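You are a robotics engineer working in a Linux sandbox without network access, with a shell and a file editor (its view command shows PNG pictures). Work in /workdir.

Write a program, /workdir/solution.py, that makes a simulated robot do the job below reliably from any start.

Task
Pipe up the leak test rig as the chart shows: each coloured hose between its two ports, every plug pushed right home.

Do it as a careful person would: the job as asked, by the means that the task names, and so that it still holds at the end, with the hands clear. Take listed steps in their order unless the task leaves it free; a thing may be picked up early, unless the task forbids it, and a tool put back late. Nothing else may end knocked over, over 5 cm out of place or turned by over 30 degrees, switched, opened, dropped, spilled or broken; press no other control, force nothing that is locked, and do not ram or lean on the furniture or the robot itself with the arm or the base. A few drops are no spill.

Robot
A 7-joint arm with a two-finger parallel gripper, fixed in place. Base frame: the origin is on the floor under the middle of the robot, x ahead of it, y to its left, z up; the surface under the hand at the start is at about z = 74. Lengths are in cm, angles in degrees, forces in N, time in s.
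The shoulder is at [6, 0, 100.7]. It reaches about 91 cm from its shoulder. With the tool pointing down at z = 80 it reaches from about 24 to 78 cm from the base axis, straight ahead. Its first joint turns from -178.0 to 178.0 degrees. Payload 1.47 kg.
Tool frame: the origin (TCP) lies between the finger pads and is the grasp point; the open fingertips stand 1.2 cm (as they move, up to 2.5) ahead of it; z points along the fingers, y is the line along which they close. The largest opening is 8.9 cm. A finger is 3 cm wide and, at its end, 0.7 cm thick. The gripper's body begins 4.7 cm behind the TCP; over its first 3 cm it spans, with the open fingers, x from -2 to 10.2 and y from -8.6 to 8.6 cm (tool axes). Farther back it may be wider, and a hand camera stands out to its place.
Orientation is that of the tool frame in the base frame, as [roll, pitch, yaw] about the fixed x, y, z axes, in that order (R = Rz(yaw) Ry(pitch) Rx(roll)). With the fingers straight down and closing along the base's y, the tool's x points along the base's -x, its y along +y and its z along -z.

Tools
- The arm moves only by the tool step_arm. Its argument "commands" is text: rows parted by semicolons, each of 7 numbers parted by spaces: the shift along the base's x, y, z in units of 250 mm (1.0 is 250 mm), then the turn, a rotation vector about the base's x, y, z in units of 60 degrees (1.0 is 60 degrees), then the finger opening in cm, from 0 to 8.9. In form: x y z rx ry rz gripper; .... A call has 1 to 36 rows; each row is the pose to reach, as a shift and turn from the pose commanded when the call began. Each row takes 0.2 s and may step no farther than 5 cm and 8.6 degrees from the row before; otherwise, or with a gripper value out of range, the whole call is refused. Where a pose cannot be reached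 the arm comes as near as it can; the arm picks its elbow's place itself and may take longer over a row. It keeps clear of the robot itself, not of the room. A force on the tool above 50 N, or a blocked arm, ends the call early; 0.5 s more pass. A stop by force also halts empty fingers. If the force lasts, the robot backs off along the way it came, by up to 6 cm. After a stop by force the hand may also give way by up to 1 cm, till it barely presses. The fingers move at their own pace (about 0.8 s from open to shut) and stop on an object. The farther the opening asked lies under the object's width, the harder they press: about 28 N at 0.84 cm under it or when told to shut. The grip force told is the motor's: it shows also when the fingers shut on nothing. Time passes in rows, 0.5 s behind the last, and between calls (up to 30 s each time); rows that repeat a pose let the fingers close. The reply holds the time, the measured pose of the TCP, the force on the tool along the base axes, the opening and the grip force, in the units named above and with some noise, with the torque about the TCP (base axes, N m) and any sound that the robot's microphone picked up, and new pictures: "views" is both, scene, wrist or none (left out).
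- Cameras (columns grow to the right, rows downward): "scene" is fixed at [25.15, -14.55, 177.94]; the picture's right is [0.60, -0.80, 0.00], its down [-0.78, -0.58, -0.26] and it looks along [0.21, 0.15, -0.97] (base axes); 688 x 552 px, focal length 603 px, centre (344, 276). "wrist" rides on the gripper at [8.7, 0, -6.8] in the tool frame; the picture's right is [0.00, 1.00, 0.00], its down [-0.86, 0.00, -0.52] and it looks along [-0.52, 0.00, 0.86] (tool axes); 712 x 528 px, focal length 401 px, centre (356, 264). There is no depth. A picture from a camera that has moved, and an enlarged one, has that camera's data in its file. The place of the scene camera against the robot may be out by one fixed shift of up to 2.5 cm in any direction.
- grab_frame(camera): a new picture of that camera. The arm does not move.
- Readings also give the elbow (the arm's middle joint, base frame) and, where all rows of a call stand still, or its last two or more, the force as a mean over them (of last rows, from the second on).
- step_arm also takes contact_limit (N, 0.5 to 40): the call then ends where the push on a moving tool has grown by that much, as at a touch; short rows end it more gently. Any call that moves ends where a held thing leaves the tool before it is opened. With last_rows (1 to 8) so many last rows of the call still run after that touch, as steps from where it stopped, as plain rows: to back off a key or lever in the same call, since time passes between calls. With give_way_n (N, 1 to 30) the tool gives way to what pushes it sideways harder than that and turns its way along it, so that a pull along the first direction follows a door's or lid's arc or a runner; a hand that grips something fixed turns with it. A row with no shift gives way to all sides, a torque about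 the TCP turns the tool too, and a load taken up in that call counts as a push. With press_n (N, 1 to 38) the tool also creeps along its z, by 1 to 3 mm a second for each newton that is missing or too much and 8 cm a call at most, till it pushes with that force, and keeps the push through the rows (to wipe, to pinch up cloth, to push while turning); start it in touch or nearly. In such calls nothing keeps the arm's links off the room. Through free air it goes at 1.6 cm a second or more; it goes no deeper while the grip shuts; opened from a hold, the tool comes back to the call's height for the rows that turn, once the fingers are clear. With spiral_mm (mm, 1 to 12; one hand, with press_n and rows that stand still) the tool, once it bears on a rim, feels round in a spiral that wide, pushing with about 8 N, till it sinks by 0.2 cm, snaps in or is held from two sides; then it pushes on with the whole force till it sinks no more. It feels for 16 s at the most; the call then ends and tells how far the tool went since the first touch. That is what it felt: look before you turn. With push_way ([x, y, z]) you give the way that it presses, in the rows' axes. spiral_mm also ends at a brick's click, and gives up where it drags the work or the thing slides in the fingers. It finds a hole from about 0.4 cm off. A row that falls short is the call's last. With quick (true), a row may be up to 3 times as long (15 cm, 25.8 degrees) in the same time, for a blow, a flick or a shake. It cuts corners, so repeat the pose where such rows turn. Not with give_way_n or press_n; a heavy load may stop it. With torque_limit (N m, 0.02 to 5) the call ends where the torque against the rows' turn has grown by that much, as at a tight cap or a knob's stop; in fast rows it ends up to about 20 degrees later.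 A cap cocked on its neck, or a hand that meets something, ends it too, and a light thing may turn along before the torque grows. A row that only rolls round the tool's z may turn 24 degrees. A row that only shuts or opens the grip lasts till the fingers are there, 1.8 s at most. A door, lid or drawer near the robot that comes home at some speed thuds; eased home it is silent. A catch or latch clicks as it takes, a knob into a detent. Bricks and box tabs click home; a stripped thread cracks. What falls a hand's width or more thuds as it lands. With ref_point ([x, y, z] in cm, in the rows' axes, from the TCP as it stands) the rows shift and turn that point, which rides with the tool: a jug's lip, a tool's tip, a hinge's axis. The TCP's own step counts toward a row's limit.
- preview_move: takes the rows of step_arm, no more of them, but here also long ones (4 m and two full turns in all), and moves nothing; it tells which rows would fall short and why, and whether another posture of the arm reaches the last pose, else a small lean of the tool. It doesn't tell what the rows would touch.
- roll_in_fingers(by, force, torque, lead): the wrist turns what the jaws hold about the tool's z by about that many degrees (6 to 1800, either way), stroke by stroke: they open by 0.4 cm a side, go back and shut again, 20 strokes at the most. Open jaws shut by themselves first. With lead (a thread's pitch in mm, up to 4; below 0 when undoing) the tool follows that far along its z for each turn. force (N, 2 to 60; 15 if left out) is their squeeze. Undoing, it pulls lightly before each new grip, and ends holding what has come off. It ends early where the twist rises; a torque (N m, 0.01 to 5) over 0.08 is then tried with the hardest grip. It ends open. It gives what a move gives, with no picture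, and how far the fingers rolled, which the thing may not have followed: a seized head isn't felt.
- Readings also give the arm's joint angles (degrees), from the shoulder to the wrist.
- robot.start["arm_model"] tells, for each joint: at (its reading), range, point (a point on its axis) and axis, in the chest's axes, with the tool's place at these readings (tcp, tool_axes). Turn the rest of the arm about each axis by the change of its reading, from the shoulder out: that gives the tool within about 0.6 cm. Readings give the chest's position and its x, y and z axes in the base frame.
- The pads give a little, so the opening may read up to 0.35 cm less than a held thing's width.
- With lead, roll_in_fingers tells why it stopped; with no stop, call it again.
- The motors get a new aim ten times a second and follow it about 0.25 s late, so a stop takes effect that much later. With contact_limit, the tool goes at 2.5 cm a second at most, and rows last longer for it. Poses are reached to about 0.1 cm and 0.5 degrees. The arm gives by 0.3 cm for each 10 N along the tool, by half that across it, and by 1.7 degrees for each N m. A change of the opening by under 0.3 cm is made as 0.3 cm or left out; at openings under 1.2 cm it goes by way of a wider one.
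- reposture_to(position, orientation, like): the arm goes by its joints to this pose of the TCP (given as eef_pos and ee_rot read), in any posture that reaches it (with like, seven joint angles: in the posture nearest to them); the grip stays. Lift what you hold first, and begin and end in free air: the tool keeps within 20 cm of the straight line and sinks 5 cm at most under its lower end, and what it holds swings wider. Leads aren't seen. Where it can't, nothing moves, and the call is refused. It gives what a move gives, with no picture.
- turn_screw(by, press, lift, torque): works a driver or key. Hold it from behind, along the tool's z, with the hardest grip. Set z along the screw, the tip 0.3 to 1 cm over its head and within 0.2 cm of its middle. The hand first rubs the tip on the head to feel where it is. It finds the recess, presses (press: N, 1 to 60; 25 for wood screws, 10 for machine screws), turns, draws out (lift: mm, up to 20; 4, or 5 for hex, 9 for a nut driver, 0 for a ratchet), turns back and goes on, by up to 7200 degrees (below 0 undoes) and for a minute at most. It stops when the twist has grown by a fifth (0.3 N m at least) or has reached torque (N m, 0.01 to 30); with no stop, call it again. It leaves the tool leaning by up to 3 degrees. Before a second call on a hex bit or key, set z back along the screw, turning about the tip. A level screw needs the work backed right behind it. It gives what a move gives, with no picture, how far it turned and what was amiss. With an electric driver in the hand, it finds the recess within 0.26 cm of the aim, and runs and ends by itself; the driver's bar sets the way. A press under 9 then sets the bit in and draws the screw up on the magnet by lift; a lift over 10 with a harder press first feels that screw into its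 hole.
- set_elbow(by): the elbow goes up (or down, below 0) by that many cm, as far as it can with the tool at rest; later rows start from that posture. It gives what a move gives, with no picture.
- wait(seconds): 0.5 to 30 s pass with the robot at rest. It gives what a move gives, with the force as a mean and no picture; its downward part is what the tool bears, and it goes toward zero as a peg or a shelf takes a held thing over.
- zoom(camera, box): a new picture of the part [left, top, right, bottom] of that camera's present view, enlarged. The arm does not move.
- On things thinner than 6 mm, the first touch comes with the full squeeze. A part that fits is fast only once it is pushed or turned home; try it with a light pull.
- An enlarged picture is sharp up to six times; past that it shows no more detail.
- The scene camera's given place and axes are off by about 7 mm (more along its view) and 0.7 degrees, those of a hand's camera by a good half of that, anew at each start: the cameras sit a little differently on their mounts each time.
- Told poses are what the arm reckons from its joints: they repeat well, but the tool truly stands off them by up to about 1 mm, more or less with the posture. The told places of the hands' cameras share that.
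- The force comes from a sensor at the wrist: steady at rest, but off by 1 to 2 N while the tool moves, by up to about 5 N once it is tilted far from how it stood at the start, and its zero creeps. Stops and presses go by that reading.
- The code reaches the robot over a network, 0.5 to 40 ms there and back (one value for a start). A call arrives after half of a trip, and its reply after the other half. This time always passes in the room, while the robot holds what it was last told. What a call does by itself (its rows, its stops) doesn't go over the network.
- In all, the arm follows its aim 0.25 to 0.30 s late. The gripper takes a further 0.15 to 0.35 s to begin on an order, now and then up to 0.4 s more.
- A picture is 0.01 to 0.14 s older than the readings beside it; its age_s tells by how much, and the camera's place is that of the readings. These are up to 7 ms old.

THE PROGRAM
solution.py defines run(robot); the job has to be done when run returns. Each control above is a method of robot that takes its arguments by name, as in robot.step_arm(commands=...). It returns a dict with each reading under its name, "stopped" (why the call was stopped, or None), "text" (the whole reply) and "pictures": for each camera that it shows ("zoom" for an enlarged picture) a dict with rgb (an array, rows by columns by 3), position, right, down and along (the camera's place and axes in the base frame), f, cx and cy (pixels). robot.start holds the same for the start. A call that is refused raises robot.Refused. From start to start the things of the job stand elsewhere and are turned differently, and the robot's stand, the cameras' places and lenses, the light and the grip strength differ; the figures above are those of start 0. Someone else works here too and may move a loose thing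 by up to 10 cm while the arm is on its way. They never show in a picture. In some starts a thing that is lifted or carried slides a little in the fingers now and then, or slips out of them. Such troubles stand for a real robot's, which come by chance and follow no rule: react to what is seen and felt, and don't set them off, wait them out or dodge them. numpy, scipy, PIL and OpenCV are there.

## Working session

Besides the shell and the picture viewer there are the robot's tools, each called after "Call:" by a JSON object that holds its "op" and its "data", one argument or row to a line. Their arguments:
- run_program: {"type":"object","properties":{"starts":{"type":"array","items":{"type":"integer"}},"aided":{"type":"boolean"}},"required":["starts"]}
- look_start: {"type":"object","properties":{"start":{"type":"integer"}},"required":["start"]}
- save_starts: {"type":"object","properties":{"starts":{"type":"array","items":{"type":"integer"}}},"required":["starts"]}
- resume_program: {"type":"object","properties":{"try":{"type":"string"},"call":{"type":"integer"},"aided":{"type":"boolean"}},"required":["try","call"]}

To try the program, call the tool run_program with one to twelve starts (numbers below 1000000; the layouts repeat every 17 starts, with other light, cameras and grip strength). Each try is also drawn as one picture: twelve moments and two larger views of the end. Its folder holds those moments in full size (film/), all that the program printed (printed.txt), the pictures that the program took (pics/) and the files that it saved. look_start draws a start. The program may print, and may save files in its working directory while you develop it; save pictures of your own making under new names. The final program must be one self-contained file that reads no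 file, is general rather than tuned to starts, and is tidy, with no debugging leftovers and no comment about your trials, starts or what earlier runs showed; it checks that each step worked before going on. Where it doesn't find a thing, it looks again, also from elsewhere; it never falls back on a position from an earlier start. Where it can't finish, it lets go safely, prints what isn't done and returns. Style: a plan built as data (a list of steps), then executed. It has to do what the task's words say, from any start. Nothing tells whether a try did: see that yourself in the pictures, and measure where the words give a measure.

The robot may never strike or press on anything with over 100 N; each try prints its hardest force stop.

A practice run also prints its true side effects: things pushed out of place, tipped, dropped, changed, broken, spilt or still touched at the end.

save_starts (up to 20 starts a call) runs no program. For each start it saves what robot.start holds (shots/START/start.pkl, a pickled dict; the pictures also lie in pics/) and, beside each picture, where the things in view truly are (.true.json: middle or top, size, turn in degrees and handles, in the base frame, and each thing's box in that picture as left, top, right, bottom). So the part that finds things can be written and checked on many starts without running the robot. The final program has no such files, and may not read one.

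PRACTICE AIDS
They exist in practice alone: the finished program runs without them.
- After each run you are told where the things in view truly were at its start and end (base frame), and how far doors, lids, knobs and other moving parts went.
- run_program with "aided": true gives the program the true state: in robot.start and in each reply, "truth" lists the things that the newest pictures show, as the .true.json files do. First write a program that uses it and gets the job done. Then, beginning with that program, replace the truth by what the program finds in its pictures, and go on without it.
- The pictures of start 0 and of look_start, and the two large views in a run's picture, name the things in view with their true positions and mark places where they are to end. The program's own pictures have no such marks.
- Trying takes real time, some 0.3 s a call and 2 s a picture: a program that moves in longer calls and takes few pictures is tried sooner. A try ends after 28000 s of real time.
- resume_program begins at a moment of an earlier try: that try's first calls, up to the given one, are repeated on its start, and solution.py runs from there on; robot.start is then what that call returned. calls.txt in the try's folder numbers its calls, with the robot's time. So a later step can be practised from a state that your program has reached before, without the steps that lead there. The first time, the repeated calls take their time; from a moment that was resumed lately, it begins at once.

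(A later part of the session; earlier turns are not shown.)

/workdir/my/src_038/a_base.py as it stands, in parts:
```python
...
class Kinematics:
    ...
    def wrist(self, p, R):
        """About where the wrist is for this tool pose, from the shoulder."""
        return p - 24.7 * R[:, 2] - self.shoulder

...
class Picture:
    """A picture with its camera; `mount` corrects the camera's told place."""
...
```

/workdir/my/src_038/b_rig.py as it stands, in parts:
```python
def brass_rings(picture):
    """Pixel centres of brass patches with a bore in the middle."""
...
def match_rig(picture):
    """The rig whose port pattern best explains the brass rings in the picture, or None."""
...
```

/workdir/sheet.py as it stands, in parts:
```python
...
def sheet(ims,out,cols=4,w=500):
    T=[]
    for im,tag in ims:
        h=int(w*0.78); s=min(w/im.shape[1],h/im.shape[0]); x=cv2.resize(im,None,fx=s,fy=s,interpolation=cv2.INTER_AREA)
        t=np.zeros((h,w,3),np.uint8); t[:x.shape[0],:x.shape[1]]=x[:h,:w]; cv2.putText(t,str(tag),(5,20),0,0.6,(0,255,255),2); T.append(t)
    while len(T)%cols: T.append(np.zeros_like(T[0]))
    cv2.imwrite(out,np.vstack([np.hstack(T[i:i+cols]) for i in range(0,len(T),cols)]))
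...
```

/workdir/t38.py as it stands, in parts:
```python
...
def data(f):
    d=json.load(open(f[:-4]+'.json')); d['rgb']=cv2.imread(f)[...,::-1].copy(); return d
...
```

Call:
{"op": "run_program", "data": {
  "starts": [128,133,134,136,137,138,139,140,141,142,143,144]
}}

```text
start 128: the program ran to its end; ended at 1228 s after 1085 calls; force stops 0; side effects: none; picture: runs/038_start128/film.png
truly, at the start (base frame, cm): blue air hose middle [31.9, 50.1, 74.3]; blue hose plug middle [23.2, 44.3, 74.7], turned -51.0 degrees; blue hose plug middle [25.8, 41.0, 74.7], turned -51.0 degrees; red air hose middle [56.7, 20.5, 74.3]; red hose plug middle [46.9, 17.3, 74.7], turned -24.0 degrees; red hose plug middle [50.7, 15.6, 74.7], turned -24.0 degrees; yellow air hose middle [21.6, 72.3, 74.3]; yellow hose plug middle [13.4, 65.2, 74.7], turned -38.0 degrees; yellow hose plug middle [16.8, 62.7, 74.7], turned -38.0 degrees; green air hose middle [21.2, 63.6, 74.3]; green hose plug middle [13.2, 56.1, 74.7], turned -27.0 degrees; green hose plug middle [16.9, 54.2, 74.7], turned -27.0 degrees; white air hose middle [67.2, 21.1, 74.3]; white hose plug middle [63.4, 11.0, 74.7], turned -10.0 degrees; white hose plug middle [67.5, 10.3, 74.7], turned -10.0 degrees; hose chart middle [67.2, 60.7, 87.3], turned -38.0 degrees
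truly, at the end (base frame, cm): blue air hose middle [44.9, 54.6, 85.8]; blue hose plug middle [38.2, 49.0, 79.2], turned -133.0 degrees; blue hose plug middle [47.9, 51.8, 79.6], turned 3.0 degrees; red air hose middle [44.9, 46.8, 84.2]; red hose plug middle [46.7, 39.1, 79.2], turned 12.0 degrees; red hose plug middle [51.4, 48.3, 79.6], turned 72.0 degrees; yellow air hose middle [48.3, 46.6, 89.2]; yellow hose plug middle [41.8, 44.0, 79.2], turned -66.0 degrees; yellow hose plug middle [54.9, 44.8, 79.6], turned 4.0 degrees; green air hose middle [63.6, 35.9, 83.7]; green hose plug middle [58.5, 41.2, 79.6], turned -1.0 degrees; green hose plug middle [58.6, 27.2, 79.2], turned 42.0 degrees; white air hose middle [56.4, 37.7, 87.6]; white hose plug middle [55.4, 30.4, 79.2], turned -117.0 degrees; white hose plug middle [62.0, 37.7, 79.6], turned 48.0 degrees
connect red A: the arm cannot get there
connect red A: something is under the fingers
connect red A: something is under the fingers
connect red A: something is under the fingers
All five hoses are piped up.

start 133: the program ran to its end; ended at 713 s after 589 calls; force stops 0; side effects: none; picture: runs/038_start133/film.png
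truly, at the start (base frame, cm): blue air hose middle [24.3, 40.8, 74.3]; blue hose plug middle [14.7, 35.8, 74.7], turned -51.0 degrees; blue hose plug middle [17.4, 32.6, 74.7], turned -51.0 degrees; red air hose middle [57.1, 8.1, 74.5]; red hose plug middle [46.5, 7.1, 74.7], turned -75.0 degrees; red hose plug middle [47.5, 3.3, 74.7], turned -75.0 degrees; yellow air hose middle [16.8, 50.2, 74.3]; yellow hose plug middle [6.2, 48.5, 74.7], turned -70.0 degrees; yellow hose plug middle [7.4, 45.2, 74.7], turned -74.0 degrees; green air hose middle [26.9, 48.9, 74.6]; green hose plug middle [16.8, 45.7, 74.7], turned 103.0 degrees; green hose plug middle [18.5, 43.6, 74.9], turned 133.0 degrees; white air hose middle [64.0, 10.2, 74.4]; white hose plug middle [57.1, 2.3, 74.8], turned -29.0 degrees; white hose plug middle [58.9, 0.9, 74.7], turned -41.0 degrees
truly, at the end (base frame, cm): blue air hose middle [40.1, 43.9, 80.0]; blue hose plug middle [34.7, 38.4, 79.2], turned -126.0 degrees; blue hose plug middle [44.3, 41.2, 79.6], turned -100.0 degrees; red air hose middle [50.0, 30.7, 84.2]; red hose plug middle [43.2, 28.5, 79.2], turned -118.0 degrees; red hose plug middle [47.9, 37.7, 79.6], turned -65.0 degrees; yellow air hose middle [45.0, 35.2, 89.3]; yellow hose plug middle [38.3, 33.4, 79.2], turned -66.0 degrees; yellow hose plug middle [51.4, 34.2, 79.6], turned 11.0 degrees; green air hose middle [60.3, 23.7, 84.0]; green hose plug middle [55.1, 16.6, 79.2], turned 61.0 degrees; green hose plug middle [55.0, 30.6, 79.6], turned 97.0 degrees; white air hose middle [59.7, 24.8, 84.2]; white hose plug middle [58.4, 27.1, 79.6], turned 30.0 degrees; white hose plug middle [51.9, 19.8, 79.2], turned -23.0 degrees
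connect blue IN: something is under the fingers
All five hoses are piped up.

start 134: the program ran to its end; ended at 2452 s after 2168 calls; force stops 1, the hardest at 50 N; side effects: none; picture: runs/038_start134/film.png
truly, at the start (base frame, cm): blue air hose middle [30.2, 42.1, 74.3]; blue hose plug middle [26.3, 32.6, 74.7], turned -20.0 degrees; blue hose plug middle [30.2, 31.1, 74.7], turned -20.0 degrees; red air hose middle [76.7, 20.0, 74.4]; red hose plug middle [66.3, 15.9, 74.8], turned -60.0 degrees; red hose plug middle [70.1, 11.8, 74.7], turned -54.0 degrees; yellow air hose middle [25.6, 72.7, 74.3]; yellow hose plug middle [19.4, 63.8, 74.7], turned -23.0 degrees; yellow hose plug middle [23.3, 62.2, 74.7], turned -23.0 degrees; green air hose middle [22.8, 53.8, 74.3]; green hose plug middle [17.0, 44.7, 74.7], turned -20.0 degrees; green hose plug middle [20.9, 43.3, 74.7], turned -20.0 degrees; white air hose middle [66.8, 16.0, 74.3]; white hose plug middle [60.5, 7.3, 74.7], turned -24.0 degrees; white hose plug middle [64.4, 5.6, 74.7], turned -28.0 degrees; hose chart middle [73.6, 46.5, 87.3], turned -60.0 degrees
truly, at the end (base frame, cm): blue air hose middle [47.0, 44.8, 82.3]; blue hose plug middle [38.3, 41.9, 79.2], turned -147.0 degrees; blue hose plug middle [47.9, 44.8, 79.6], turned 4.0 degrees; red air hose middle [54.1, 35.9, 81.9]; red hose plug middle [46.8, 32.1, 79.2], turned -107.0 degrees; red hose plug middle [51.4, 41.2, 79.6], turned 64.0 degrees; yellow air hose middle [48.3, 41.2, 85.7]; yellow hose plug middle [54.9, 37.7, 79.6], turned 47.0 degrees; yellow hose plug middle [41.8, 37.0, 79.2], turned -81.0 degrees; green air hose middle [63.4, 29.0, 83.7]; green hose plug middle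 [58.5, 34.2, 79.6], turned 11.0 degrees; green hose plug middle [58.6, 20.1, 79.2], turned 17.0 degrees; white air hose middle [55.1, 30.4, 87.2]; white hose plug middle [55.4, 23.3, 79.2], turned 27.0 degrees; white hose plug middle [62.0, 30.6, 79.6], turned 28.0 degrees
connect green C: the plug did not snap in
connect green C: the plug did not snap in
connect green C: the plug did not snap in
connect green C: the hand was stopped at the port
connect green C: something is under the fingers
connect green C: the plug did not snap in
connect green C: the plug did not snap in
connect green C: the plug did not snap in
connect green C: the plug did not snap in
connect green C: the plug did not snap in
connect green C: the plug did not snap in
connect green C: the plug did not snap in
connect green C: the plug did not snap in
connect green C: the plug did not snap in
connect green C: the plug did not snap in
connect green C: the plug did not snap in
connect green C: the plug did not snap in
connect green C: the plug did not snap in
connect green C: the plug did not snap in
connect green C: the plug did not snap in
connect white D: the plug fell out of the bore
connect white D: the plug does not lie fit for a grasp
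connect white D: the plug does not lie fit for a grasp
connect white D: the plug did not snap in
All five hoses are piped up.

start 136: the program ran to its end; ended at 727 s after 559 calls; force stops 0; side effects: none; picture: runs/038_start136/film.png
truly, at the start (base frame, cm): blue air hose middle [39.6, 20.5, 74.5]; blue hose plug middle [30.5, 18.1, 74.7], turned -86.0 degrees; blue hose plug middle [30.8, 13.9, 74.7], turned -86.0 degrees; red air hose middle [41.1, -21.4, 74.3]; red hose plug middle [30.4, -19.5, 74.7], turned -64.0 degrees; red hose plug middle [32.2, -23.2, 74.7], turned -64.0 degrees; yellow air hose middle [44.0, 37.6, 74.3]; yellow hose plug middle [34.8, 43.2, 74.7], turned -110.0 degrees; yellow hose plug middle [33.4, 39.2, 74.7], turned -110.0 degrees; green air hose middle [51.8, 21.7, 74.3]; green hose plug middle [41.1, 22.8, 74.8], turned -85.0 degrees; green hose plug middle [41.5, 18.6, 74.8], turned -85.0 degrees; white air hose middle [43.6, -37.8, 74.3]; white hose plug middle [34.4, -32.3, 74.7], turned -109.0 degrees; white hose plug middle [33.0, -36.3, 74.7], turned -109.0 degrees
truly, at the end (base frame, cm): blue air hose middle [52.6, 14.7, 86.4]; blue hose plug middle [46.7, 12.6, 79.2], turned 180.0 degrees; blue hose plug middle [55.5, 7.8, 79.6], turned -55.0 degrees; red air hose middle [49.7, 6.5, 83.5]; red hose plug middle [45.7, -0.4, 79.2], turned -161.0 degrees; red hose plug middle [55.5, 2.8, 79.6], turned -10.0 degrees; yellow air hose middle [52.7, 4.4, 88.6]; yellow hose plug middle [45.7, 6.6, 79.2], turned -118.0 degrees; yellow hose plug middle [55.5, -2.2, 79.6], turned 1.0 degrees; green air hose middle [55.1, -14.3, 84.3]; green hose plug middle [45.7, -17.2, 79.2], turned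 -157.0 degrees; green hose plug middle [55.5, -7.2, 79.6], turned -164.0 degrees; white air hose middle [47.2, -8.3, 84.8]; white hose plug middle [45.7, -12.7, 79.2], turned -156.0 degrees; white hose plug middle [55.5, -12.2, 79.6], turned 51.0 degrees
All five hoses are piped up.

start 137: the program ran to its end; ended at 754 s after 571 calls; force stops 0; side effects: none; picture: runs/038_start137/film.png
truly, at the start (base frame, cm): blue air hose middle [40.4, 7.5, 74.3]; blue hose plug middle [30.3, 9.1, 74.7], turned -98.0 degrees; blue hose plug middle [29.7, 5.0, 74.7], turned -98.0 degrees; red air hose middle [40.6, -31.1, 74.3]; red hose plug middle [31.3, -26.9, 74.7], turned -64.0 degrees; red hose plug middle [33.1, -30.6, 74.7], turned -64.0 degrees; yellow air hose middle [53.9, 28.6, 74.3]; yellow hose plug middle [44.0, 32.9, 74.7], turned -102.0 degrees; yellow hose plug middle [43.1, 28.8, 74.7], turned -102.0 degrees; green air hose middle [47.9, 15.2, 74.3]; green hose plug middle [39.1, 21.4, 74.7], turned -114.0 degrees; green hose plug middle [37.4, 17.6, 74.7], turned -114.0 degrees; white air hose middle [48.0, -47.2, 74.3]; white hose plug middle [38.0, -43.3, 74.7], turned -100.0 degrees; white hose plug middle [37.3, -47.4, 74.7], turned -100.0 degrees
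truly, at the end (base frame, cm): blue air hose middle [52.4, 3.5, 87.5]; blue hose plug middle [46.7, 2.6, 79.2], turned -168.0 degrees; blue hose plug middle [55.5, -2.2, 79.6], turned -17.0 degrees; red air hose middle [51.3, -4.5, 81.8]; red hose plug middle [45.7, -10.4, 79.2], turned -153.0 degrees; red hose plug middle [55.5, -7.2, 79.6], turned -7.0 degrees; yellow air hose middle [52.4, -5.6, 87.7]; yellow hose plug middle [55.5, -12.2, 79.6], turned -74.0 degrees; yellow hose plug middle [45.7, -3.4, 79.2], turned -6.0 degrees; green air hose middle [54.9, -22.6, 81.9]; green hose plug middle [55.5, -17.2, 79.6], turned -75.0 degrees; green hose plug middle [45.7, -27.2, 79.2], turned -3.0 degrees; white air hose middle [53.4, -26.6, 84.0]; white hose plug middle [45.8, -22.7, 79.2], turned -159.0 degrees; white hose plug middle [55.5, -22.2, 79.6], turned 31.0 degrees
connect blue AIR: the plug slipped out
connect red A: the fingers did not shut on the plug alone
All five hoses are piped up.

start 138: the program ran to its end; ended at 449 s after 301 calls; force stops 0; side effects: none; picture: runs/038_start138/film.png
truly, at the start (base frame, cm): blue air hose middle [31.1, 44.1, 74.4]; blue hose plug middle [28.1, 38.9, 74.7], turned -70.0 degrees; blue hose plug middle [29.5, 34.9, 74.7], turned -70.0 degrees; red air hose middle [57.9, 20.0, 74.3]; red hose plug middle [48.2, 14.7, 74.7], turned -36.0 degrees; red hose plug middle [51.6, 12.2, 74.7], turned -36.0 degrees; yellow air hose middle [16.2, 62.6, 74.5]; yellow hose plug middle [6.9, 57.3, 74.7], turned -50.0 degrees; yellow hose plug middle [8.8, 55.0, 74.7], turned -54.0 degrees; green air hose middle [21.7, 56.7, 74.3]; green hose plug middle [17.2, 46.8, 74.7], turned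 -15.0 degrees; green hose plug middle [21.3, 46.1, 74.7], turned -14.0 degrees; white air hose middle [79.0, 28.9, 74.3]; white hose plug middle [74.2, 19.3, 74.7], turned -16.0 degrees; white hose plug middle [78.2, 18.2, 74.7], turned -16.0 degrees
truly, at the end (base frame, cm): blue air hose middle [31.1, 44.1, 74.4]; blue hose plug middle [28.1, 38.9, 74.7], turned -70.0 degrees; blue hose plug middle [29.5, 34.9, 74.7], turned -70.0 degrees; red air hose middle [57.9, 20.0, 74.3]; red hose plug middle [48.2, 14.7, 74.7], turned -36.0 degrees; red hose plug middle [51.6, 12.2, 74.7], turned -36.0 degrees; yellow air hose middle [16.2, 62.6, 74.5]; yellow hose plug middle [6.9, 57.3, 74.7], turned -50.0 degrees; yellow hose plug middle [8.8, 55.0, 74.7], turned -54.0 degrees; green air hose middle [21.7, 56.7, 74.3]; green hose plug middle [17.2, 46.8, 74.7], turned -15.0 degrees; green hose plug middle [21.3, 46.1, 74.7], turned -14.0 degrees; white air hose middle [79.0, 28.9, 74.3]; white hose plug middle [74.2, 19.3, 74.7], turned -16.0 degrees; white hose plug middle [78.2, 18.2, 74.7], turned -16.0 degrees
survey: too few ports seen
survey: too few ports seen
survey: too few ports seen
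survey: too few ports seen
survey: too few ports seen
survey: too few ports seen
survey: too few ports seen
survey: too few ports seen
survey: too few ports seen
survey: too few ports seen
survey: too few ports seen
survey: too few ports seen
survey: too few ports seen
survey: too few ports seen
survey: too few ports seen
survey: too few ports seen
survey: too few ports seen
survey: too few ports seen
survey: too few ports seen
survey: too few ports seen
survey: too few ports seen
survey: too few ports seen
survey: too few ports seen
survey: too few ports seen
survey: too few ports seen
survey: too few ports seen
survey: too few ports seen
survey: too few ports seen
survey: too few ports seen
survey: too few ports seen
Not done: survey; connect blue AIR; connect blue IN; connect red OPEN; connect red A; connect yellow SHUT; connect yellow B; connect green SENSE; connect green C; connect white FILL; connect white D; push_down blue AIR; push_down blue IN; push_down red OPEN; push_down red A; push_down yellow SHUT; push_down yellow B; push_down green SENSE; push_down green C; push_down white FILL; push_down white D; inspect

start 139: the program ran to its end; ended at 699 s after 575 calls; force stops 0; side effects: none; picture: runs/038_start139/film.png
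truly, at the start (base frame, cm): blue air hose middle [30.0, 63.3, 74.3]; blue hose plug middle [21.2, 57.2, 74.7], turned -44.0 degrees; blue hose plug middle [24.2, 54.2, 74.7], turned -44.0 degrees; red air hose middle [58.9, 25.2, 74.3]; red hose plug middle [51.8, 17.0, 74.7], turned -23.0 degrees; red hose plug middle [55.6, 15.3, 74.7], turned -23.0 degrees; yellow air hose middle [15.0, 61.9, 74.7]; yellow hose plug middle [5.5, 57.6, 74.7], turned -59.0 degrees; yellow hose plug middle [7.7, 54.0, 74.7], turned -59.0 degrees; green air hose middle [21.8, 73.1, 74.3]; green hose plug middle [15.3, 64.6, 74.7], turned -26.0 degrees; green hose plug middle [19.0, 62.7, 74.7], turned -26.0 degrees; white air hose middle [62.5, 10.6, 74.3]; white hose plug middle [53.3, 4.9, 74.7], turned -47.0 degrees; white hose plug middle [56.2, 1.9, 74.7], turned -47.0 degrees
truly, at the end (base frame, cm): blue air hose middle [35.5, 53.9, 88.1]; blue hose plug middle [31.2, 49.0, 79.2], turned -133.0 degrees; red air hose middle [44.2, 43.9, 82.9]; red hose plug middle [44.3, 48.3, 79.6], turned 80.0 degrees; red hose plug middle [39.7, 39.1, 79.2], turned 23.0 degrees; yellow air hose middle [43.8, 43.0, 82.9]; yellow hose plug middle [34.7, 44.0, 79.2], turned -75.0 degrees; yellow hose plug middle [47.9, 44.8, 79.6], turned 72.0 degrees; green air hose middle [52.9, 35.1, 85.2]; green hose plug middle [51.4, 41.2, 79.6], turned 92.0 degrees; green hose plug middle [51.6, 27.2, 79.2], turned 43.0 degrees; white air hose middle [46.3, 34.2, 84.2]; white hose plug middle [48.4, 30.4, 79.2], turned -113.0 degrees; white hose plug middle [54.9, 37.6, 79.6], turned 97.0 degrees
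All five hoses are piped up.

start 140: the program ran to its end; ended at 798 s after 672 calls; force stops 0; side effects: none; picture: runs/038_start140/film.png
truly, at the start (base frame, cm): blue air hose middle [27.0, 47.5, 74.3]; blue hose plug middle [16.9, 43.8, 74.7], turned -60.0 degrees; blue hose plug middle [19.0, 40.2, 74.7], turned -60.0 degrees; red air hose middle [70.7, 17.5, 74.6]; red hose plug middle [60.2, 16.3, 74.7], turned -72.0 degrees; red hose plug middle [60.9, 13.1, 74.8], turned -74.0 degrees; yellow air hose middle [12.9, 53.9, 75.2]; yellow hose plug middle [6.4, 45.5, 74.7], turned -22.0 degrees; yellow hose plug middle [10.2, 43.9, 74.8], turned -23.0 degrees; green air hose middle [14.4, 61.8, 74.3]; green hose plug middle [9.9, 52.1, 74.7], turned -14.0 degrees; green hose plug middle [14.0, 51.1, 74.7], turned -14.0 degrees; white air hose middle [65.9, 10.1, 74.3]; white hose plug middle [60.8, 0.6, 74.7], turned -17.0 degrees; white hose plug middle [64.9, -0.6, 74.7], turned -18.0 degrees; hose chart middle [56.4, 56.8, 87.3], turned -47.0 degrees
truly, at the end (base frame, cm): blue air hose middle [37.1, 40.5, 88.0]; blue hose plug middle [31.2, 41.9, 79.2], turned -136.0 degrees; blue hose plug middle [40.8, 44.8, 79.6], turned -153.0 degrees; red air hose middle [45.7, 36.8, 82.3]; red hose plug middle [39.7, 32.0, 79.2], turned -118.0 degrees; red hose plug middle [44.3, 41.2, 79.6], turned 99.0 degrees; yellow air hose middle [43.6, 41.8, 84.1]; yellow hose plug middle [34.7, 37.0, 79.2], turned -67.0 degrees; yellow hose plug middle [47.9, 37.7, 79.6], turned 43.0 degrees; green air hose middle [47.4, 28.5, 82.0]; green hose plug middle [51.4, 34.1, 79.6], turned -12.0 degrees; green hose plug middle [51.5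, 20.2, 79.2], turned 44.0 degrees; white air hose middle [52.9, 32.0, 84.6]; white hose plug middle [48.4, 23.3, 79.2], turned -119.0 degrees; white hose plug middle [54.9, 30.6, 79.6], turned 39.0 degrees
connect yellow B: the plug did not snap in
All five hoses are piped up.

start 141: the program ran to its end; ended at 708 s after 580 calls; force stops 0; side effects: none; picture: runs/038_start141/film.png
truly, at the start (base frame, cm): blue air hose middle [34.8, 61.0, 74.3]; blue hose plug middle [26.7, 53.9, 74.8], turned -32.0 degrees; blue hose plug middle [30.3, 51.7, 74.7], turned -32.0 degrees; red air hose middle [65.0, 24.6, 74.3]; red hose plug middle [57.6, 16.5, 74.7], turned -24.0 degrees; red hose plug middle [61.4, 14.8, 74.7], turned -25.0 degrees; yellow air hose middle [22.0, 67.6, 74.3]; yellow hose plug middle [11.7, 64.6, 74.7], turned -63.0 degrees; yellow hose plug middle [13.6, 60.9, 74.7], turned -63.0 degrees; green air hose middle [25.0, 49.0, 74.4]; green hose plug middle [22.2, 43.8, 74.7], turned -77.0 degrees; green hose plug middle [23.2, 39.7, 74.7], turned -77.0 degrees; white air hose middle [68.3, 11.6, 74.3]; white hose plug middle [61.8, 3.1, 74.7], turned -26.0 degrees; white hose plug middle [65.6, 1.2, 74.7], turned -26.0 degrees
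truly, at the end (base frame, cm): blue air hose middle [38.3, 49.9, 87.3]; blue hose plug middle [44.3, 48.3, 79.6], turned -29.0 degrees; blue hose plug middle [34.7, 45.5, 79.2], turned 43.0 degrees; red air hose middle [50.7, 40.7, 83.5]; red hose plug middle [47.9, 44.7, 79.6], turned 43.0 degrees; red hose plug middle [43.3, 35.6, 79.2], turned 38.0 degrees; yellow air hose middle [45.3, 37.4, 84.0]; yellow hose plug middle [38.3, 40.5, 79.2], turned -72.0 degrees; yellow hose plug middle [51.4, 41.2, 79.6], turned 77.0 degrees; green air hose middle [50.4, 31.7, 82.8]; green hose plug middle [54.9, 37.7, 79.6], turned 63.0 degrees; green hose plug middle [55.1, 23.7, 79.2], turned 36.0 degrees; white air hose middle [58.2, 27.2, 85.1]; white hose plug middle [51.9, 26.9, 79.2], turned -115.0 degrees; white hose plug middle [58.5, 34.1, 79.6], turned 90.0 degrees
All five hoses are piped up.

start 142: the program ran to its end; ended at 681 s after 520 calls; force stops 0; side effects: none; picture: runs/038_start142/film.png
truly, at the start (base frame, cm): blue air hose middle [40.9, 14.4, 74.3]; blue hose plug middle [30.2, 15.9, 74.7], turned -87.0 degrees; blue hose plug middle [30.4, 11.7, 74.7], turned -87.0 degrees; red air hose middle [39.0, -30.6, 74.3]; red hose plug middle [28.9, -26.9, 74.7], turned -98.0 degrees; red hose plug middle [28.2, -31.1, 74.7], turned -98.0 degrees; yellow air hose middle [37.8, 22.4, 74.3]; yellow hose plug middle [27.3, 25.0, 74.7], turned -92.0 degrees; yellow hose plug middle [27.2, 20.8, 74.7], turned -92.0 degrees; green air hose middle [50.3, 27.3, 74.3]; green hose plug middle [39.9, 30.2, 74.7], turned -95.0 degrees; green hose plug middle [39.6, 26.0, 74.7], turned -95.0 degrees; white air hose middle [47.1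, -39.5, 74.3]; white hose plug middle [37.3, -43.9, 74.7], turned -54.0 degrees; white hose plug middle [39.8, -47.3, 74.7], turned -54.0 degrees; folded blue t-shirt middle [37.4, 63.1, 76.9], turned -89.0 degrees
truly, at the end (base frame, cm): blue air hose middle [45.9, 0.9, 83.8]; blue hose plug middle [50.5, 2.8, 79.6], turned 120.0 degrees; blue hose plug middle [41.7, 7.6, 79.2], turned 14.0 degrees; red air hose middle [46.7, -6.1, 81.9]; red hose plug middle [50.5, -2.2, 79.6], turned 13.0 degrees; red hose plug middle [40.7, -5.4, 79.2], turned 0.0 degrees; yellow air hose middle [46.2, -2.0, 88.3]; yellow hose plug middle [50.5, -7.2, 79.6], turned -103.0 degrees; yellow hose plug middle [40.7, 1.6, 79.2], turned -22.0 degrees; green air hose middle [43.6, -13.2, 84.6]; green hose plug middle [40.7, -22.2, 79.2], turned -160.0 degrees; green hose plug middle [50.5, -12.2, 79.6], turned -34.0 degrees; white air hose middle [47.0, -12.7, 86.5]; white hose plug middle [40.7, -17.7, 79.2], turned -158.0 degrees; white hose plug middle [50.5, -17.2, 79.6], turned 25.0 degrees
connect yellow B: something is under the fingers
All five hoses are piped up.

start 143: the program ran to its end; ended at 676 s after 540 calls; force stops 0; side effects: none; picture: runs/038_start143/film.png
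truly, at the start (base frame, cm): blue air hose middle [45.3, 23.4, 74.3]; blue hose plug middle [35.7, 27.1, 74.7], turned -110.0 degrees; blue hose plug middle [34.3, 23.2, 74.7], turned -110.0 degrees; red air hose middle [42.5, -18.6, 74.3]; red hose plug middle [31.6, -18.8, 74.7], turned -72.0 degrees; red hose plug middle [32.9, -22.8, 74.7], turned -72.0 degrees; yellow air hose middle [39.0, 41.8, 74.3]; yellow hose plug middle [29.0, 37.9, 74.7], turned -57.0 degrees; yellow hose plug middle [31.3, 34.3, 74.7], turned -57.0 degrees; green air hose middle [61.9, 40.4, 74.3]; green hose plug middle [51.3, 38.3, 74.7], turned -67.0 degrees; green hose plug middle [53.0, 34.4, 74.7], turned -67.0 degrees; white air hose middle [44.1, -30.3, 74.3]; white hose plug middle [33.9, -26.9, 74.7], turned -98.0 degrees; white hose plug middle [33.3, -31.0, 74.7], turned -98.0 degrees; hose chart middle [76.5, -1.2, 87.3], turned -86.0 degrees
truly, at the end (base frame, cm): blue air hose middle [52.4, 18.2, 88.2]; blue hose plug middle [46.7, 17.6, 79.2], turned -179.0 degrees; blue hose plug middle [55.5, 12.8, 79.6], turned -43.0 degrees; red air hose middle [53.1, 1.9, 82.2]; red hose plug middle [55.5, 7.8, 79.6], turned 150.0 degrees; red hose plug middle [45.7, 4.6, 79.2], turned -1.0 degrees; yellow air hose middle [48.6, 4.6, 84.3]; yellow hose plug middle [45.7, 11.6, 79.2], turned -113.0 degrees; yellow hose plug middle [55.5, 2.8, 79.6], turned 11.0 degrees; green air hose middle [48.5, -3.3, 82.3]; green hose plug middle [55.5, -2.2, 79.6], turned -52.0 degrees; green hose plug middle [45.7, -12.2, 79.2], turned -1.0 degrees; white air hose middle [49.3, -7.0, 89.0]; white hose plug middle [45.7, -7.7, 79.2], turned -151.0 degrees; white hose plug middle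 [55.5, -7.2, 79.6], turned 46.0 degrees
All five hoses are piped up.

start 144: the program ran to its end; ended at 1370 s after 1110 calls; force stops 0; side effects: none; picture: runs/038_start144/film.png
truly, at the start (base frame, cm): blue air hose middle [29.9, 65.6, 75.2]; blue hose plug middle [26.0, 60.4, 74.7], turned -41.0 degrees; blue hose plug middle [29.2, 57.6, 74.7], turned -41.0 degrees; red air hose middle [68.2, 30.3, 75.0]; red hose plug middle [60.1, 24.5, 74.9], turned 116.0 degrees; red hose plug middle [61.2, 22.2, 74.7], turned 144.0 degrees; yellow air hose middle [22.5, 72.5, 74.5]; yellow hose plug middle [11.8, 69.8, 74.8], turned -65.0 degrees; yellow hose plug middle [14.6, 65.5, 75.2], turned -63.0 degrees; green air hose middle [18.0, 68.2, 74.5]; green hose plug middle [14.0, 58.7, 74.7], turned -11.0 degrees; green hose plug middle [17.2, 57.3, 74.7], turned -12.0 degrees; white air hose middle [66.7, 23.0, 74.9]; white hose plug middle [66.1, 12.4, 74.8], turned 8.0 degrees; white hose plug middle [69.5, 12.7, 74.8], turned 4.0 degrees; hose chart middle [50.5, 65.1, 87.3], turned -41.0 degrees
truly, at the end (base frame, cm): blue air hose middle [37.6, 53.4, 80.7]; blue hose plug middle [31.2, 49.0, 79.2], turned -52.0 degrees; blue hose plug middle [40.8, 51.8, 79.6], turned -122.0 degrees; red air hose middle [37.9, 46.2, 84.6]; red hose plug middle [44.3, 48.3, 79.6], turned -180.0 degrees; red hose plug middle [39.7, 39.1, 79.2], turned 23.0 degrees; yellow air hose middle [44.6, 47.5, 82.0]; yellow hose plug middle [34.8, 44.1, 79.2], turned -130.0 degrees; yellow hose plug middle [47.9, 44.7, 79.6], turned 171.0 degrees; green air hose middle [51.1, 38.0, 82.6]; green hose plug middle [51.4, 41.2, 79.6], turned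 -3.0 degrees; green hose plug middle [51.6, 27.2, 79.2], turned 32.0 degrees; white air hose middle [50.5, 35.7, 89.1]; white hose plug middle [48.4, 30.4, 79.2], turned -113.0 degrees
connect blue IN: no loose blue plug was found
connect blue IN: no loose blue plug was found
connect blue IN: no loose blue plug was found
connect blue IN: something is under the fingers
connect blue IN: something is under the fingers
connect blue IN: something is under the fingers
connect blue IN: no loose blue plug was found
connect blue IN: no loose blue plug was found
connect blue IN: no loose blue plug was found
connect blue IN: something is under the fingers
connect blue IN: no loose blue plug was found
connect blue IN: the plug does not lie fit for a grasp
All five hoses are piped up.
```

```bash
cd /workdir; ls runs/038_start138/pics | head -20; cat runs/038_start138/printed.txt | head -20; cat src/b_rig.py
```

```text
000_scene.json
000_scene.png
000_wrist.json
000_wrist.png
002_wrist.json
002_wrist.png
004_wrist.json
004_wrist.png
007_wrist.json
007_wrist.png
009_wrist.json
009_wrist.png
011_wrist.json
011_wrist.png
014_wrist.json
014_wrist.png
016_wrist.json
016_wrist.png
019_wrist.json
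019_wrist.png
survey: too few ports seen
survey: too few ports seen
survey: too few ports seen
survey: too few ports seen
survey: too few ports seen
survey: too few ports seen
survey: too few ports seen
survey: too few ports seen
survey: too few ports seen
survey: too few ports seen
survey: too few ports seen
survey: too few ports seen
survey: too few ports seen
survey: too few ports seen
survey: too few ports seen
survey: too few ports seen
survey: too few ports seen
survey: too few ports seen
survey: too few ports seen
survey: too few ports seen


def brass_rings(picture):
    """Pixel centres of brass patches with a bore in the middle."""
    r, g, b = cv2.split(picture.image)
    brass = (r - b > np.clip(0.24 * r, 18, 40)) & (g - b > 0.11 * r) & (r > 0.93 * g) & (r - g < 0.4 * r)
    outlines, nesting = cv2.findContours(brass.astype(np.uint8), cv2.RETR_CCOMP, cv2.CHAIN_APPROX_NONE)
    centres = []
    for outline, (_, _, child, parent) in zip(outlines, [] if nesting is None else nesting[0]):
        area = cv2.contourArea(outline)
        if parent >= 0 or child < 0 or area < 30 or area < 0.88 * cv2.contourArea(cv2.convexHull(outline)):
            continue
        m = cv2.moments(outline)
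        centre = np.array([m["m10"], m["m01"]]) / m["m00"]
        level = picture.on_level(outline[:, 0].astype(float), NOMINAL_TABLE + 4.5)
        if 1.1 < cv2.contourArea(level[:, :2].astype(np.float32)) < 3.6 and picture.shows(level, 2).all():
            centres.append(centre)
    return np.array(centres).reshape(-1, 2)


class Rig:
    """The rig's frame: origin on the table under port B, `right` the azimuth of its u axis."""

    def __init__(self, origin, right):
        self.origin, self.right = np.array(origin, float), float(right)
        self.table = self.origin[2]
        self.axes = np.column_stack([heading(right), heading(right + 90), UP])

    def world(self, local):
        return self.origin + np.asarray(local, float) @ self.axes.T

    def local(self, world):
        return (world - self.origin) @ self.axes

    def port(self, name):
        return self.world(PORTS[name])

    def is_over_plate(self, points):
        local = self.local(points)
        return (np.abs(local[..., 0]) < 19) & (-16 < local[..., 1]) & (local[..., 1] < 8)


def match_rig(picture):
    """The rig whose port pattern best explains the brass rings in the picture, or None."""
    seen = picture.on_level(brass_rings(picture), NOMINAL_TABLE + 4.5)[:, :2] @ [1, 1j]
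    model = np.array([u + 1j * v for u, v, _ in PORTS.values()])
    best, best_score = None, 0.0
    for a, b in itertools.combinations(seen, 2):
        for i, j in itertools.permutations(range(len(model)), 2):
            span = model[j] - model[i]
            if abs(span) < 8 or abs(abs(b - a) / abs(span) - 1) > 0.06:
                continue
            spin = (b - a) / span
            gaps = np.abs((a + (model - model[i]) * spin)[:, None] - seen).min(axis=1)
            hits = gaps < 0.6
            score = hits.sum() - gaps[hits].mean()
            if hits.sum() >= 6 and hits[:5].any() and hits[5:].sum() >= 2 and score > best_score:
                origin = a - model[i] * spin
                best, best_score = Rig([origin.real, origin.imag, NOMINAL_TABLE], np.angle(spin, deg=True)), score
    return best


def calibrate(rig, pictures):
    """Fits the rig's place and the camera's mounting to the ports in several pictures."""
    model = np.array(list(PORTS.values()))
    sightings = []
    for picture in pictures:
        picture.set_mount(np.zeros(6))
        rings = brass_rings(picture)
        gaps = distance(picture.on_level(rings, rig.table + 4.5)[:, None, :2], rig.world(model)[:, :2])
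        near = gaps.min(axis=1) < 2.0
        if near.sum() >= 3:
            sightings.append((picture, model[gaps.argmin(axis=1)[near]], rings[near]))
    if len(sightings) < 3:
        raise Trouble("too few ports seen")

    def misfit(x):
        trial, errors = Rig(x[6:9], x[9]), []
        for picture, ports, rings in sightings:
            picture.set_mount(x[:6])
            points = trial.world(ports)
            depth = (points - picture.position) @ picture.axes[:, 2:]
            errors.append(((picture.project(points) - rings) * depth / picture.f).ravel() / 0.06)
        return np.concatenate(errors + [x[:3] / 0.4, x[3:6] / 0.008])

    fit = least_squares(misfit, np.r_[np.zeros(6), rig.origin, rig.right], loss="soft_l1", x_scale="jac")
    if np.median(np.abs(fit.fun)) > 2:
        raise Trouble("the ports do not fit the rig's pattern")
    for picture in pictures:
        picture.set_mount(fit.x[:6])
    return Rig(fit.x[6:9], fit.x[9]), fit.x[:6]
```

```bash
cd /workdir; cat t38.py; grep -n "def survey" -A70 src/e_job.py
```

```text
import sys,glob,json,os,numpy as np,cv2
from load import load; S=load()
def data(f):
    d=json.load(open(f[:-4]+'.json')); d['rgb']=cv2.imread(f)[...,::-1].copy(); return d
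def setup(run):
    fs=sorted((int(os.path.basename(f).split('_')[0]),f) for f in glob.glob(run+'/pics/*wrist.png'))
    k=0
    while (rig:=S.match_rig(S.Picture(data(fs[k][1])))) is None: k+=1
    rig,mount=S.calibrate(rig,[S.Picture(data(f)) for _,f in fs[k+1:k+6]])
    return fs,rig,mount
if __name__=='__main__':
    run=sys.argv[1]; fs,rig,mount=setup(run); print(rig.origin,rig.right)
    rows=[]
    for spec in sys.argv[2:]:
        port,a,b=spec.split(':'); m=rig.port(port); colour=[c for c,*p in S.CHART if port in p][0]; ims=[]
        for n,f in fs:
            if not int(a)<=n<=int(b): continue
            P=S.Picture(data(f),mount,rig)
            if not P.shows(m+np.outer((0,4),S.UP),20).all(): continue
            s=S.unit(m-P.position)
            if -s[2]>0.85: continue
            lift,look=S.standing_lift([P],colour,m)
            if look<0.9: continue
            ac=S.unit(np.cross(s,S.UP)); g=np.stack(np.meshgrid(np.linspace(-1.6,1.6,128),np.linspace(3.2,-1.6,192)),-1)
            px=P.project(m+g[...,:1]*ac+g[...,1:]*S.UP).astype(np.float32)
            im=cv2.remap(cv2.imread(f),px,None,cv2.INTER_CUBIC); im=cv2.convertScaleAbs(im,alpha=1.5)
            cv2.putText(im,f'{n} {lift:.1f} e{np.degrees(np.arcsin(-s[2])):.0f}',(2,12),0,0.42,(0,255,255),1); ims.append(im)
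        ims=[ims[i] for i in np.unique(np.linspace(0,len(ims)-1,10).round().astype(int))] if ims else []
        rows.append(np.hstack(ims+[np.zeros((192,128,3),np.uint8)]*(10-len(ims))))
    cv2.imwrite('my/sheet.png',np.vstack(rows))
120:    def survey(self):
121-        """Measures the rig and the camera, and notes where the hoses lie."""
122-        self.find_rig()
123-        self.rig, self.arm.mount = calibrate(self.rig, self.look(VIEWS_OF_PORTS))
124-        self.room = Room(self.rig)
125-        pictures = self.look(VIEWS_OF_HOSES)
126-        for colour in COLOURS:
127-            self.hints[colour] = [plug for picture in pictures for plug in find_plugs([picture], colour, self.room)]
128-        self.order = working_order(pictures, self.hints, self.rig)
129-
130-    def locate(self, colour, anchor, shift):
131-        """The loose plugs of a hose, and the pictures that show them."""
132-        hints = sorted(self.hints[colour], key=lambda p: -p.score)
133-        queue = [(np.mean([q.middle for q in hints if distance(q.middle, p.middle) < 10], axis=0), p.axis)
134-                 for p in hints[:1]]
135-        if anchor is None:
136-            spots = [self.rig.world((u, v, 1)) for u, v in SEARCH_SPOTS]
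137-            spots.sort(key=lambda spot: distance(spot, hints[0].middle) if hints else 0)
138-        else:
139-            spots = [self.rig.world((PORTS[anchor][0] + u, v, 1)) for u, v in SPOTS_BY_PORT]
140-        queue += [(spot, np.zeros(3)) for spot in spots]
141-        followed, doubtful = [], []
142-        for number in range(len(SEARCH_SPOTS) + 5):
143-            if not queue:
144-                break
145-            target, axis = queue.pop(0)
146-            pictures = self.look_twice(target, axis, shift + number // 2 % 2, anchor is not None)
147-            plugs = find_plugs(pictures, colour, self.room) if pictures else []
148-            if anchor is not None:
149-                plugs = [p for p in plugs if distance(p.middle, self.rig.port(anchor)) < HOSE_LENGTH]
150-            if plugs and plugs[0].score > 0.72:
151-                self.hints[colour] = plugs
152-                return plugs, pictures
153-            doubtful += [([p], pictures) for p in plugs if not self.room.is_amid_rig(p.middle, 2.0)]
154-            leads = plugs + [plug for p in pictures for plug in find_plugs([p], colour, self.room)]
155-            for lead in sorted(leads, key=lambda p: self.room.is_amid_rig(p.middle, 2.0)):
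156-                if len(followed) < 4 and all(distance(lead.middle, other) > 5 for other in followed):
157-                    followed.append(lead.middle)
158-                    queue.insert(0, (lead.middle, lead.axis))
159-                    break
160-        if not doubtful:
161-            raise Trouble(f"no loose {colour} plug was found")
162-        return max(doubtful, key=lambda found: found[0][0].score)
163-
164-    # Holding a plug
165-
166-    def hover(self, grasp, height):
167-        """Brings the open fingers to just above a grasp, coming down from at least `height`."""
168-        spot = grasp.p + 6 * grasp.way
169-        above = [p for p in spot + np.outer((4, 8, 12, 16), grasp.way) if self.kin.posture(p, grasp.R) is not None]
170-        if not above:
171-            raise Trouble("out of reach")
172-        free = [p for p in above if self.room.is_free(p, grasp.R, 1.0) and p[2] > self.rig.table + height]
173-        self.travel(free[0] if free else above[-1], grasp.R)
174-        self.arm.set_jaws(grasp.opening)
175-        self.arm.move((spot, grasp.R), settle=1)
176-
177-    def lower(self, grasp, slack):
178-        self.arm.move((grasp.p, grasp.R), step=0.5, settle=1, contact_limit=6)
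179-        if distance(self.arm.p, grasp.p) > slack:
180-            raise Trouble("something is under the fingers")
181-
182-    def between_pads(self, plug):
183-        """This plug in the tool frame, as the pads would centre it."""
184-        flattened = self.arm.R * [1, 0, 1]
185-        return Plug(plug.colour, (plug.middle - self.arm.p) @ flattened, plug.axis @ flattened)
186-
187-    def shut_on(self, plug):
188-        self.held = self.between_pads(plug)
189-        self.arm.set_jaws(0.0)
190-        self.width = self.arm.opening
```

```bash
cd /workdir; sed -n 1,120p src/e_job.py; cat > t40.py <<'E'
from t38 import *
run='runs/038_start138'
fs=sorted((int(os.path.basename(f).split('_')[0]),f) for f in glob.glob(run+'/pics/*wrist.png'))
ims=[]
for n,f in fs[:9]:
    P=S.Picture(data(f)); r=S.brass_rings(P); rig=S.match_rig(P)
    print(n,len(r),None if rig is None else (rig.origin,rig.right))
    im=cv2.imread(f)
    for c in r: cv2.circle(im,tuple(int(v) for v in c),14,(255,0,255),2)
    ims.append(cv2.resize(im,None,fx=0.75,fy=0.75))
cv2.imwrite('my/sheet.png',np.vstack([np.hstack(ims[i:i+3]) for i in (0,3,6)]))
E
PYTHONPATH=.:$PYTHONPATH python3 t40.py
```

```text
HOIST, TRAIL = 41.0, 22.0
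MISSES = 3
MOST_TWIST, MOST_PIVOT = 110.0, 62.0
FENCE = 1.85
GRIP = np.array([-0.9, 0.0, 1.8])
LEANS = (0, -20, -40, -60, 20, -80)
# Where to dab for a bore, round by round, as places along a sunflower spiral.
DABS = [range(5), range(8), np.arange(0.5, 7), range(8, 17), range(17, 26)]
# Views in the rig's frame: the spot looked at, the camera's side, the hand's tilt and the distance.
VIEWS_OF_PORTS = [((-4, -5, 4.5), 170, 0, 30), ((-5, -6, 4.5), 150, 55, 25), ((0, -5, 4.5), 90, 55, 32),
                  ((5, -6, 4.5), 30, 55, 25), ((4, -5, 4.5), 10, 0, 30)]
VIEWS_OF_HOSES = [((28, -13, 0), 65, 45, 42), ((-32, -13, 0), 115, 45, 42)]
SIDES_OF_HOSE = [(170, 0), (140, 55), (90, 28), (40, 55), (10, 0)]
VIEWS_OF_PLUGS = [((7, -5, 6), -35, -20, 34), ((0, -5, 6), 90, 62, 30), ((-7, -5, 6), 215, -20, 34)]
VIEWS_OF_SEATS = [((5, -5, 6), -30, -36, 39), ((4, -5, 6), -52, -36, 36), ((-4, -5, 6), 232, -36, 36),
                  ((-5, -5, 6), 210, -36, 39)]
# Where to look for a loose plug: anywhere on the table, or beside the port that holds its hose.
SEARCH_SPOTS = [(0, -20), (-30, -16), (28, -16), (-10, -5), (10, -5), (-44, -12), (42, -10), (-28, 4), (28, 4), (0, 8)]
SPOTS_BY_PORT = [(8, -16), (-8, -16), (0, -32), (0, -4), (18, -10), (-18, -10)]


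class Job:
    def __init__(self, robot):
        self.arm = Arm(robot)
        self.kin = self.arm.kin
        self.rig = self.room = None
        self.held, self.width, self.weight = None, 0.0, np.zeros(3)
        self.failed = []
        self.hints = {colour: [] for colour in COLOURS}
        self.misses, self.retakes = Counter(), Counter()
        self.senses = dict.fromkeys(COLOURS, 1)
        self.proud = {}
        self.bad_leans = {port: [] for port in PORTS}
        self.order = None
        self.inspected = False

    # Getting about

    def travel(self, p, R):
        """With an empty hand to a pose in free air, over the top where the direct way is not clear."""
        start, goal = self.arm.q, self.kin.posture(p, R, self.arm.q)
        if goal is None:
            raise Trouble("out of reach")
        balls = np.vstack([HAND, finger_balls(self.arm.jaws)])

        def clearance(q):
            return self.room.clearance(*self.kin.forward(q)[:2], balls, arches=True)

        def least_clearance(route):
            return min(clearance(q) for a, b in zip([start] + route, route) for q in np.linspace(a, b, 14))

        lift = np.eye(7)[1]
        routes = ([[goal]] + [[(start + goal) / 2 - k * lift, goal] for k in (12, 25)]
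                  + [[start - k * lift, goal - k * lift, goal] for k in (15, 30, 45)])
        enough = min(2.5, clearance(start) - 0.3, clearance(goal) - 0.3)
        route = next((r for r in routes if least_clearance(r) > enough), None) or max(routes, key=least_clearance)
        for q in route[:-1]:
            self.arm.swing(q)
        self.arm.swing(goal, (p, R))
        if distance(self.arm.p, p) > 1.0:
            raise Trouble("the arm was stopped on its way")

    def is_usable(self, pose):
        p, R = pose
        beside_column = p[2] < self.rig.table + 20 and np.linalg.norm(p[:2]) < 38
        cramped = np.linalg.norm(self.kin.wrist(p, R)) < 32
        return not (beside_column or cramped) and self.room.is_free(p, R) and self.kin.posture(p, R) is not None

    def view_from(self, pose):
        try:
            self.travel(*pose)
        except Trouble:
            return None
        return self.arm.picture(self.rig)

    def look(self, views):
        """A picture for each (spot, side, tilt, distance) in the rig's frame, from as near that view as can be."""
        changes = sorted(itertools.product((0, -25, 25), (0, 12, 24), (0, 7)), key=lambda change: np.abs(change).sum())
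        pictures = []
        for spot, side, tilt, away in views:
            poses = (viewpoint(self.rig.world(spot), self.rig.right + side + turn, tilt + more, away + farther)
                     for turn, more, farther in changes)
            pictures += itertools.islice(filter(None, map(self.view_from, filter(self.is_usable, poses))), 1)
        return pictures

    def look_twice(self, target, axis, shift, aslant):
        """Two pictures of `target` from places set across `axis`; `shift` picks other places."""
        bearing, present = azimuth(target - self.kin.shoulder), azimuth(self.arm.R[:, 1]) + 90
        options = [(1.5 * abs(heading(bearing + turn) @ axis) + abs(wrap(present - bearing) - turn) / 150
                    + rank + (away - 28) / 8, bearing + turn, tilts, away)
                   for rank, tilts in enumerate([(-8, 66)] * aslant + [(10, 52), (33, 70)])
                   for turn in range(-120, 121, 30) for away in (28, 36, 44)]
        pairs = ([viewpoint(target, side, tilt, away) for tilt in tilts] for _, side, tilts, away in sorted(options))
        usable = list(itertools.islice((poses for poses in pairs if all(map(self.is_usable, poses))), shift + 3))
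        for poses in (usable[shift:] + usable[:shift])[:3]:
            poses.sort(key=lambda pose: turn_between(self.arm.R, pose[1]))
            pictures = [self.view_from(pose) for pose in poses]
            if all(pictures):
                return pictures
        return []

    # Finding things

    def find_rig(self):
        rig = match_rig(Picture(self.arm.robot.start["pictures"]["wrist"]))
        for tilt, bearing in itertools.product((46, 15), (30, 0, 60, -30, 90, -60)):
            if rig is None:
                target = self.kin.shoulder * [1, 1, 0] + 58 * heading(bearing) + NOMINAL_TABLE * UP
                pose = viewpoint(target, bearing, tilt, 50)
                q = self.kin.posture(*pose)
                if q is not None:
                    self.arm.swing(q, pose)
                    rig = match_rig(self.arm.picture())
        if rig is None:
            raise Trouble("the rig was not found")
        self.rig, self.room = rig, Room(rig)

    def survey(self):
0 9 (array([56.53104643, 44.72743436, 74.        ]), -45.72024479272462)
2 10 (array([55.58611863, 43.84043375, 74.        ]), -45.25999678522232)
4 6 (array([54.91853653, 43.86091871, 74.        ]), -44.392846970980635)
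7 8 (array([53.95750788, 44.35678431, 74.        ]), -45.27413550190953)
9 5 None
11 10 (array([54.08851008, 45.50188565, 74.        ]), -44.92201315400205)
14 9 (array([55.62025326, 43.83788737, 74.        ]), -45.26534134270614)
16 6 (array([54.93483596, 43.88455793, 74.        ]), -44.444783779939854)
19 8 (array([53.93467075, 44.34572565, 74.        ]), -45.26236589269291)
```

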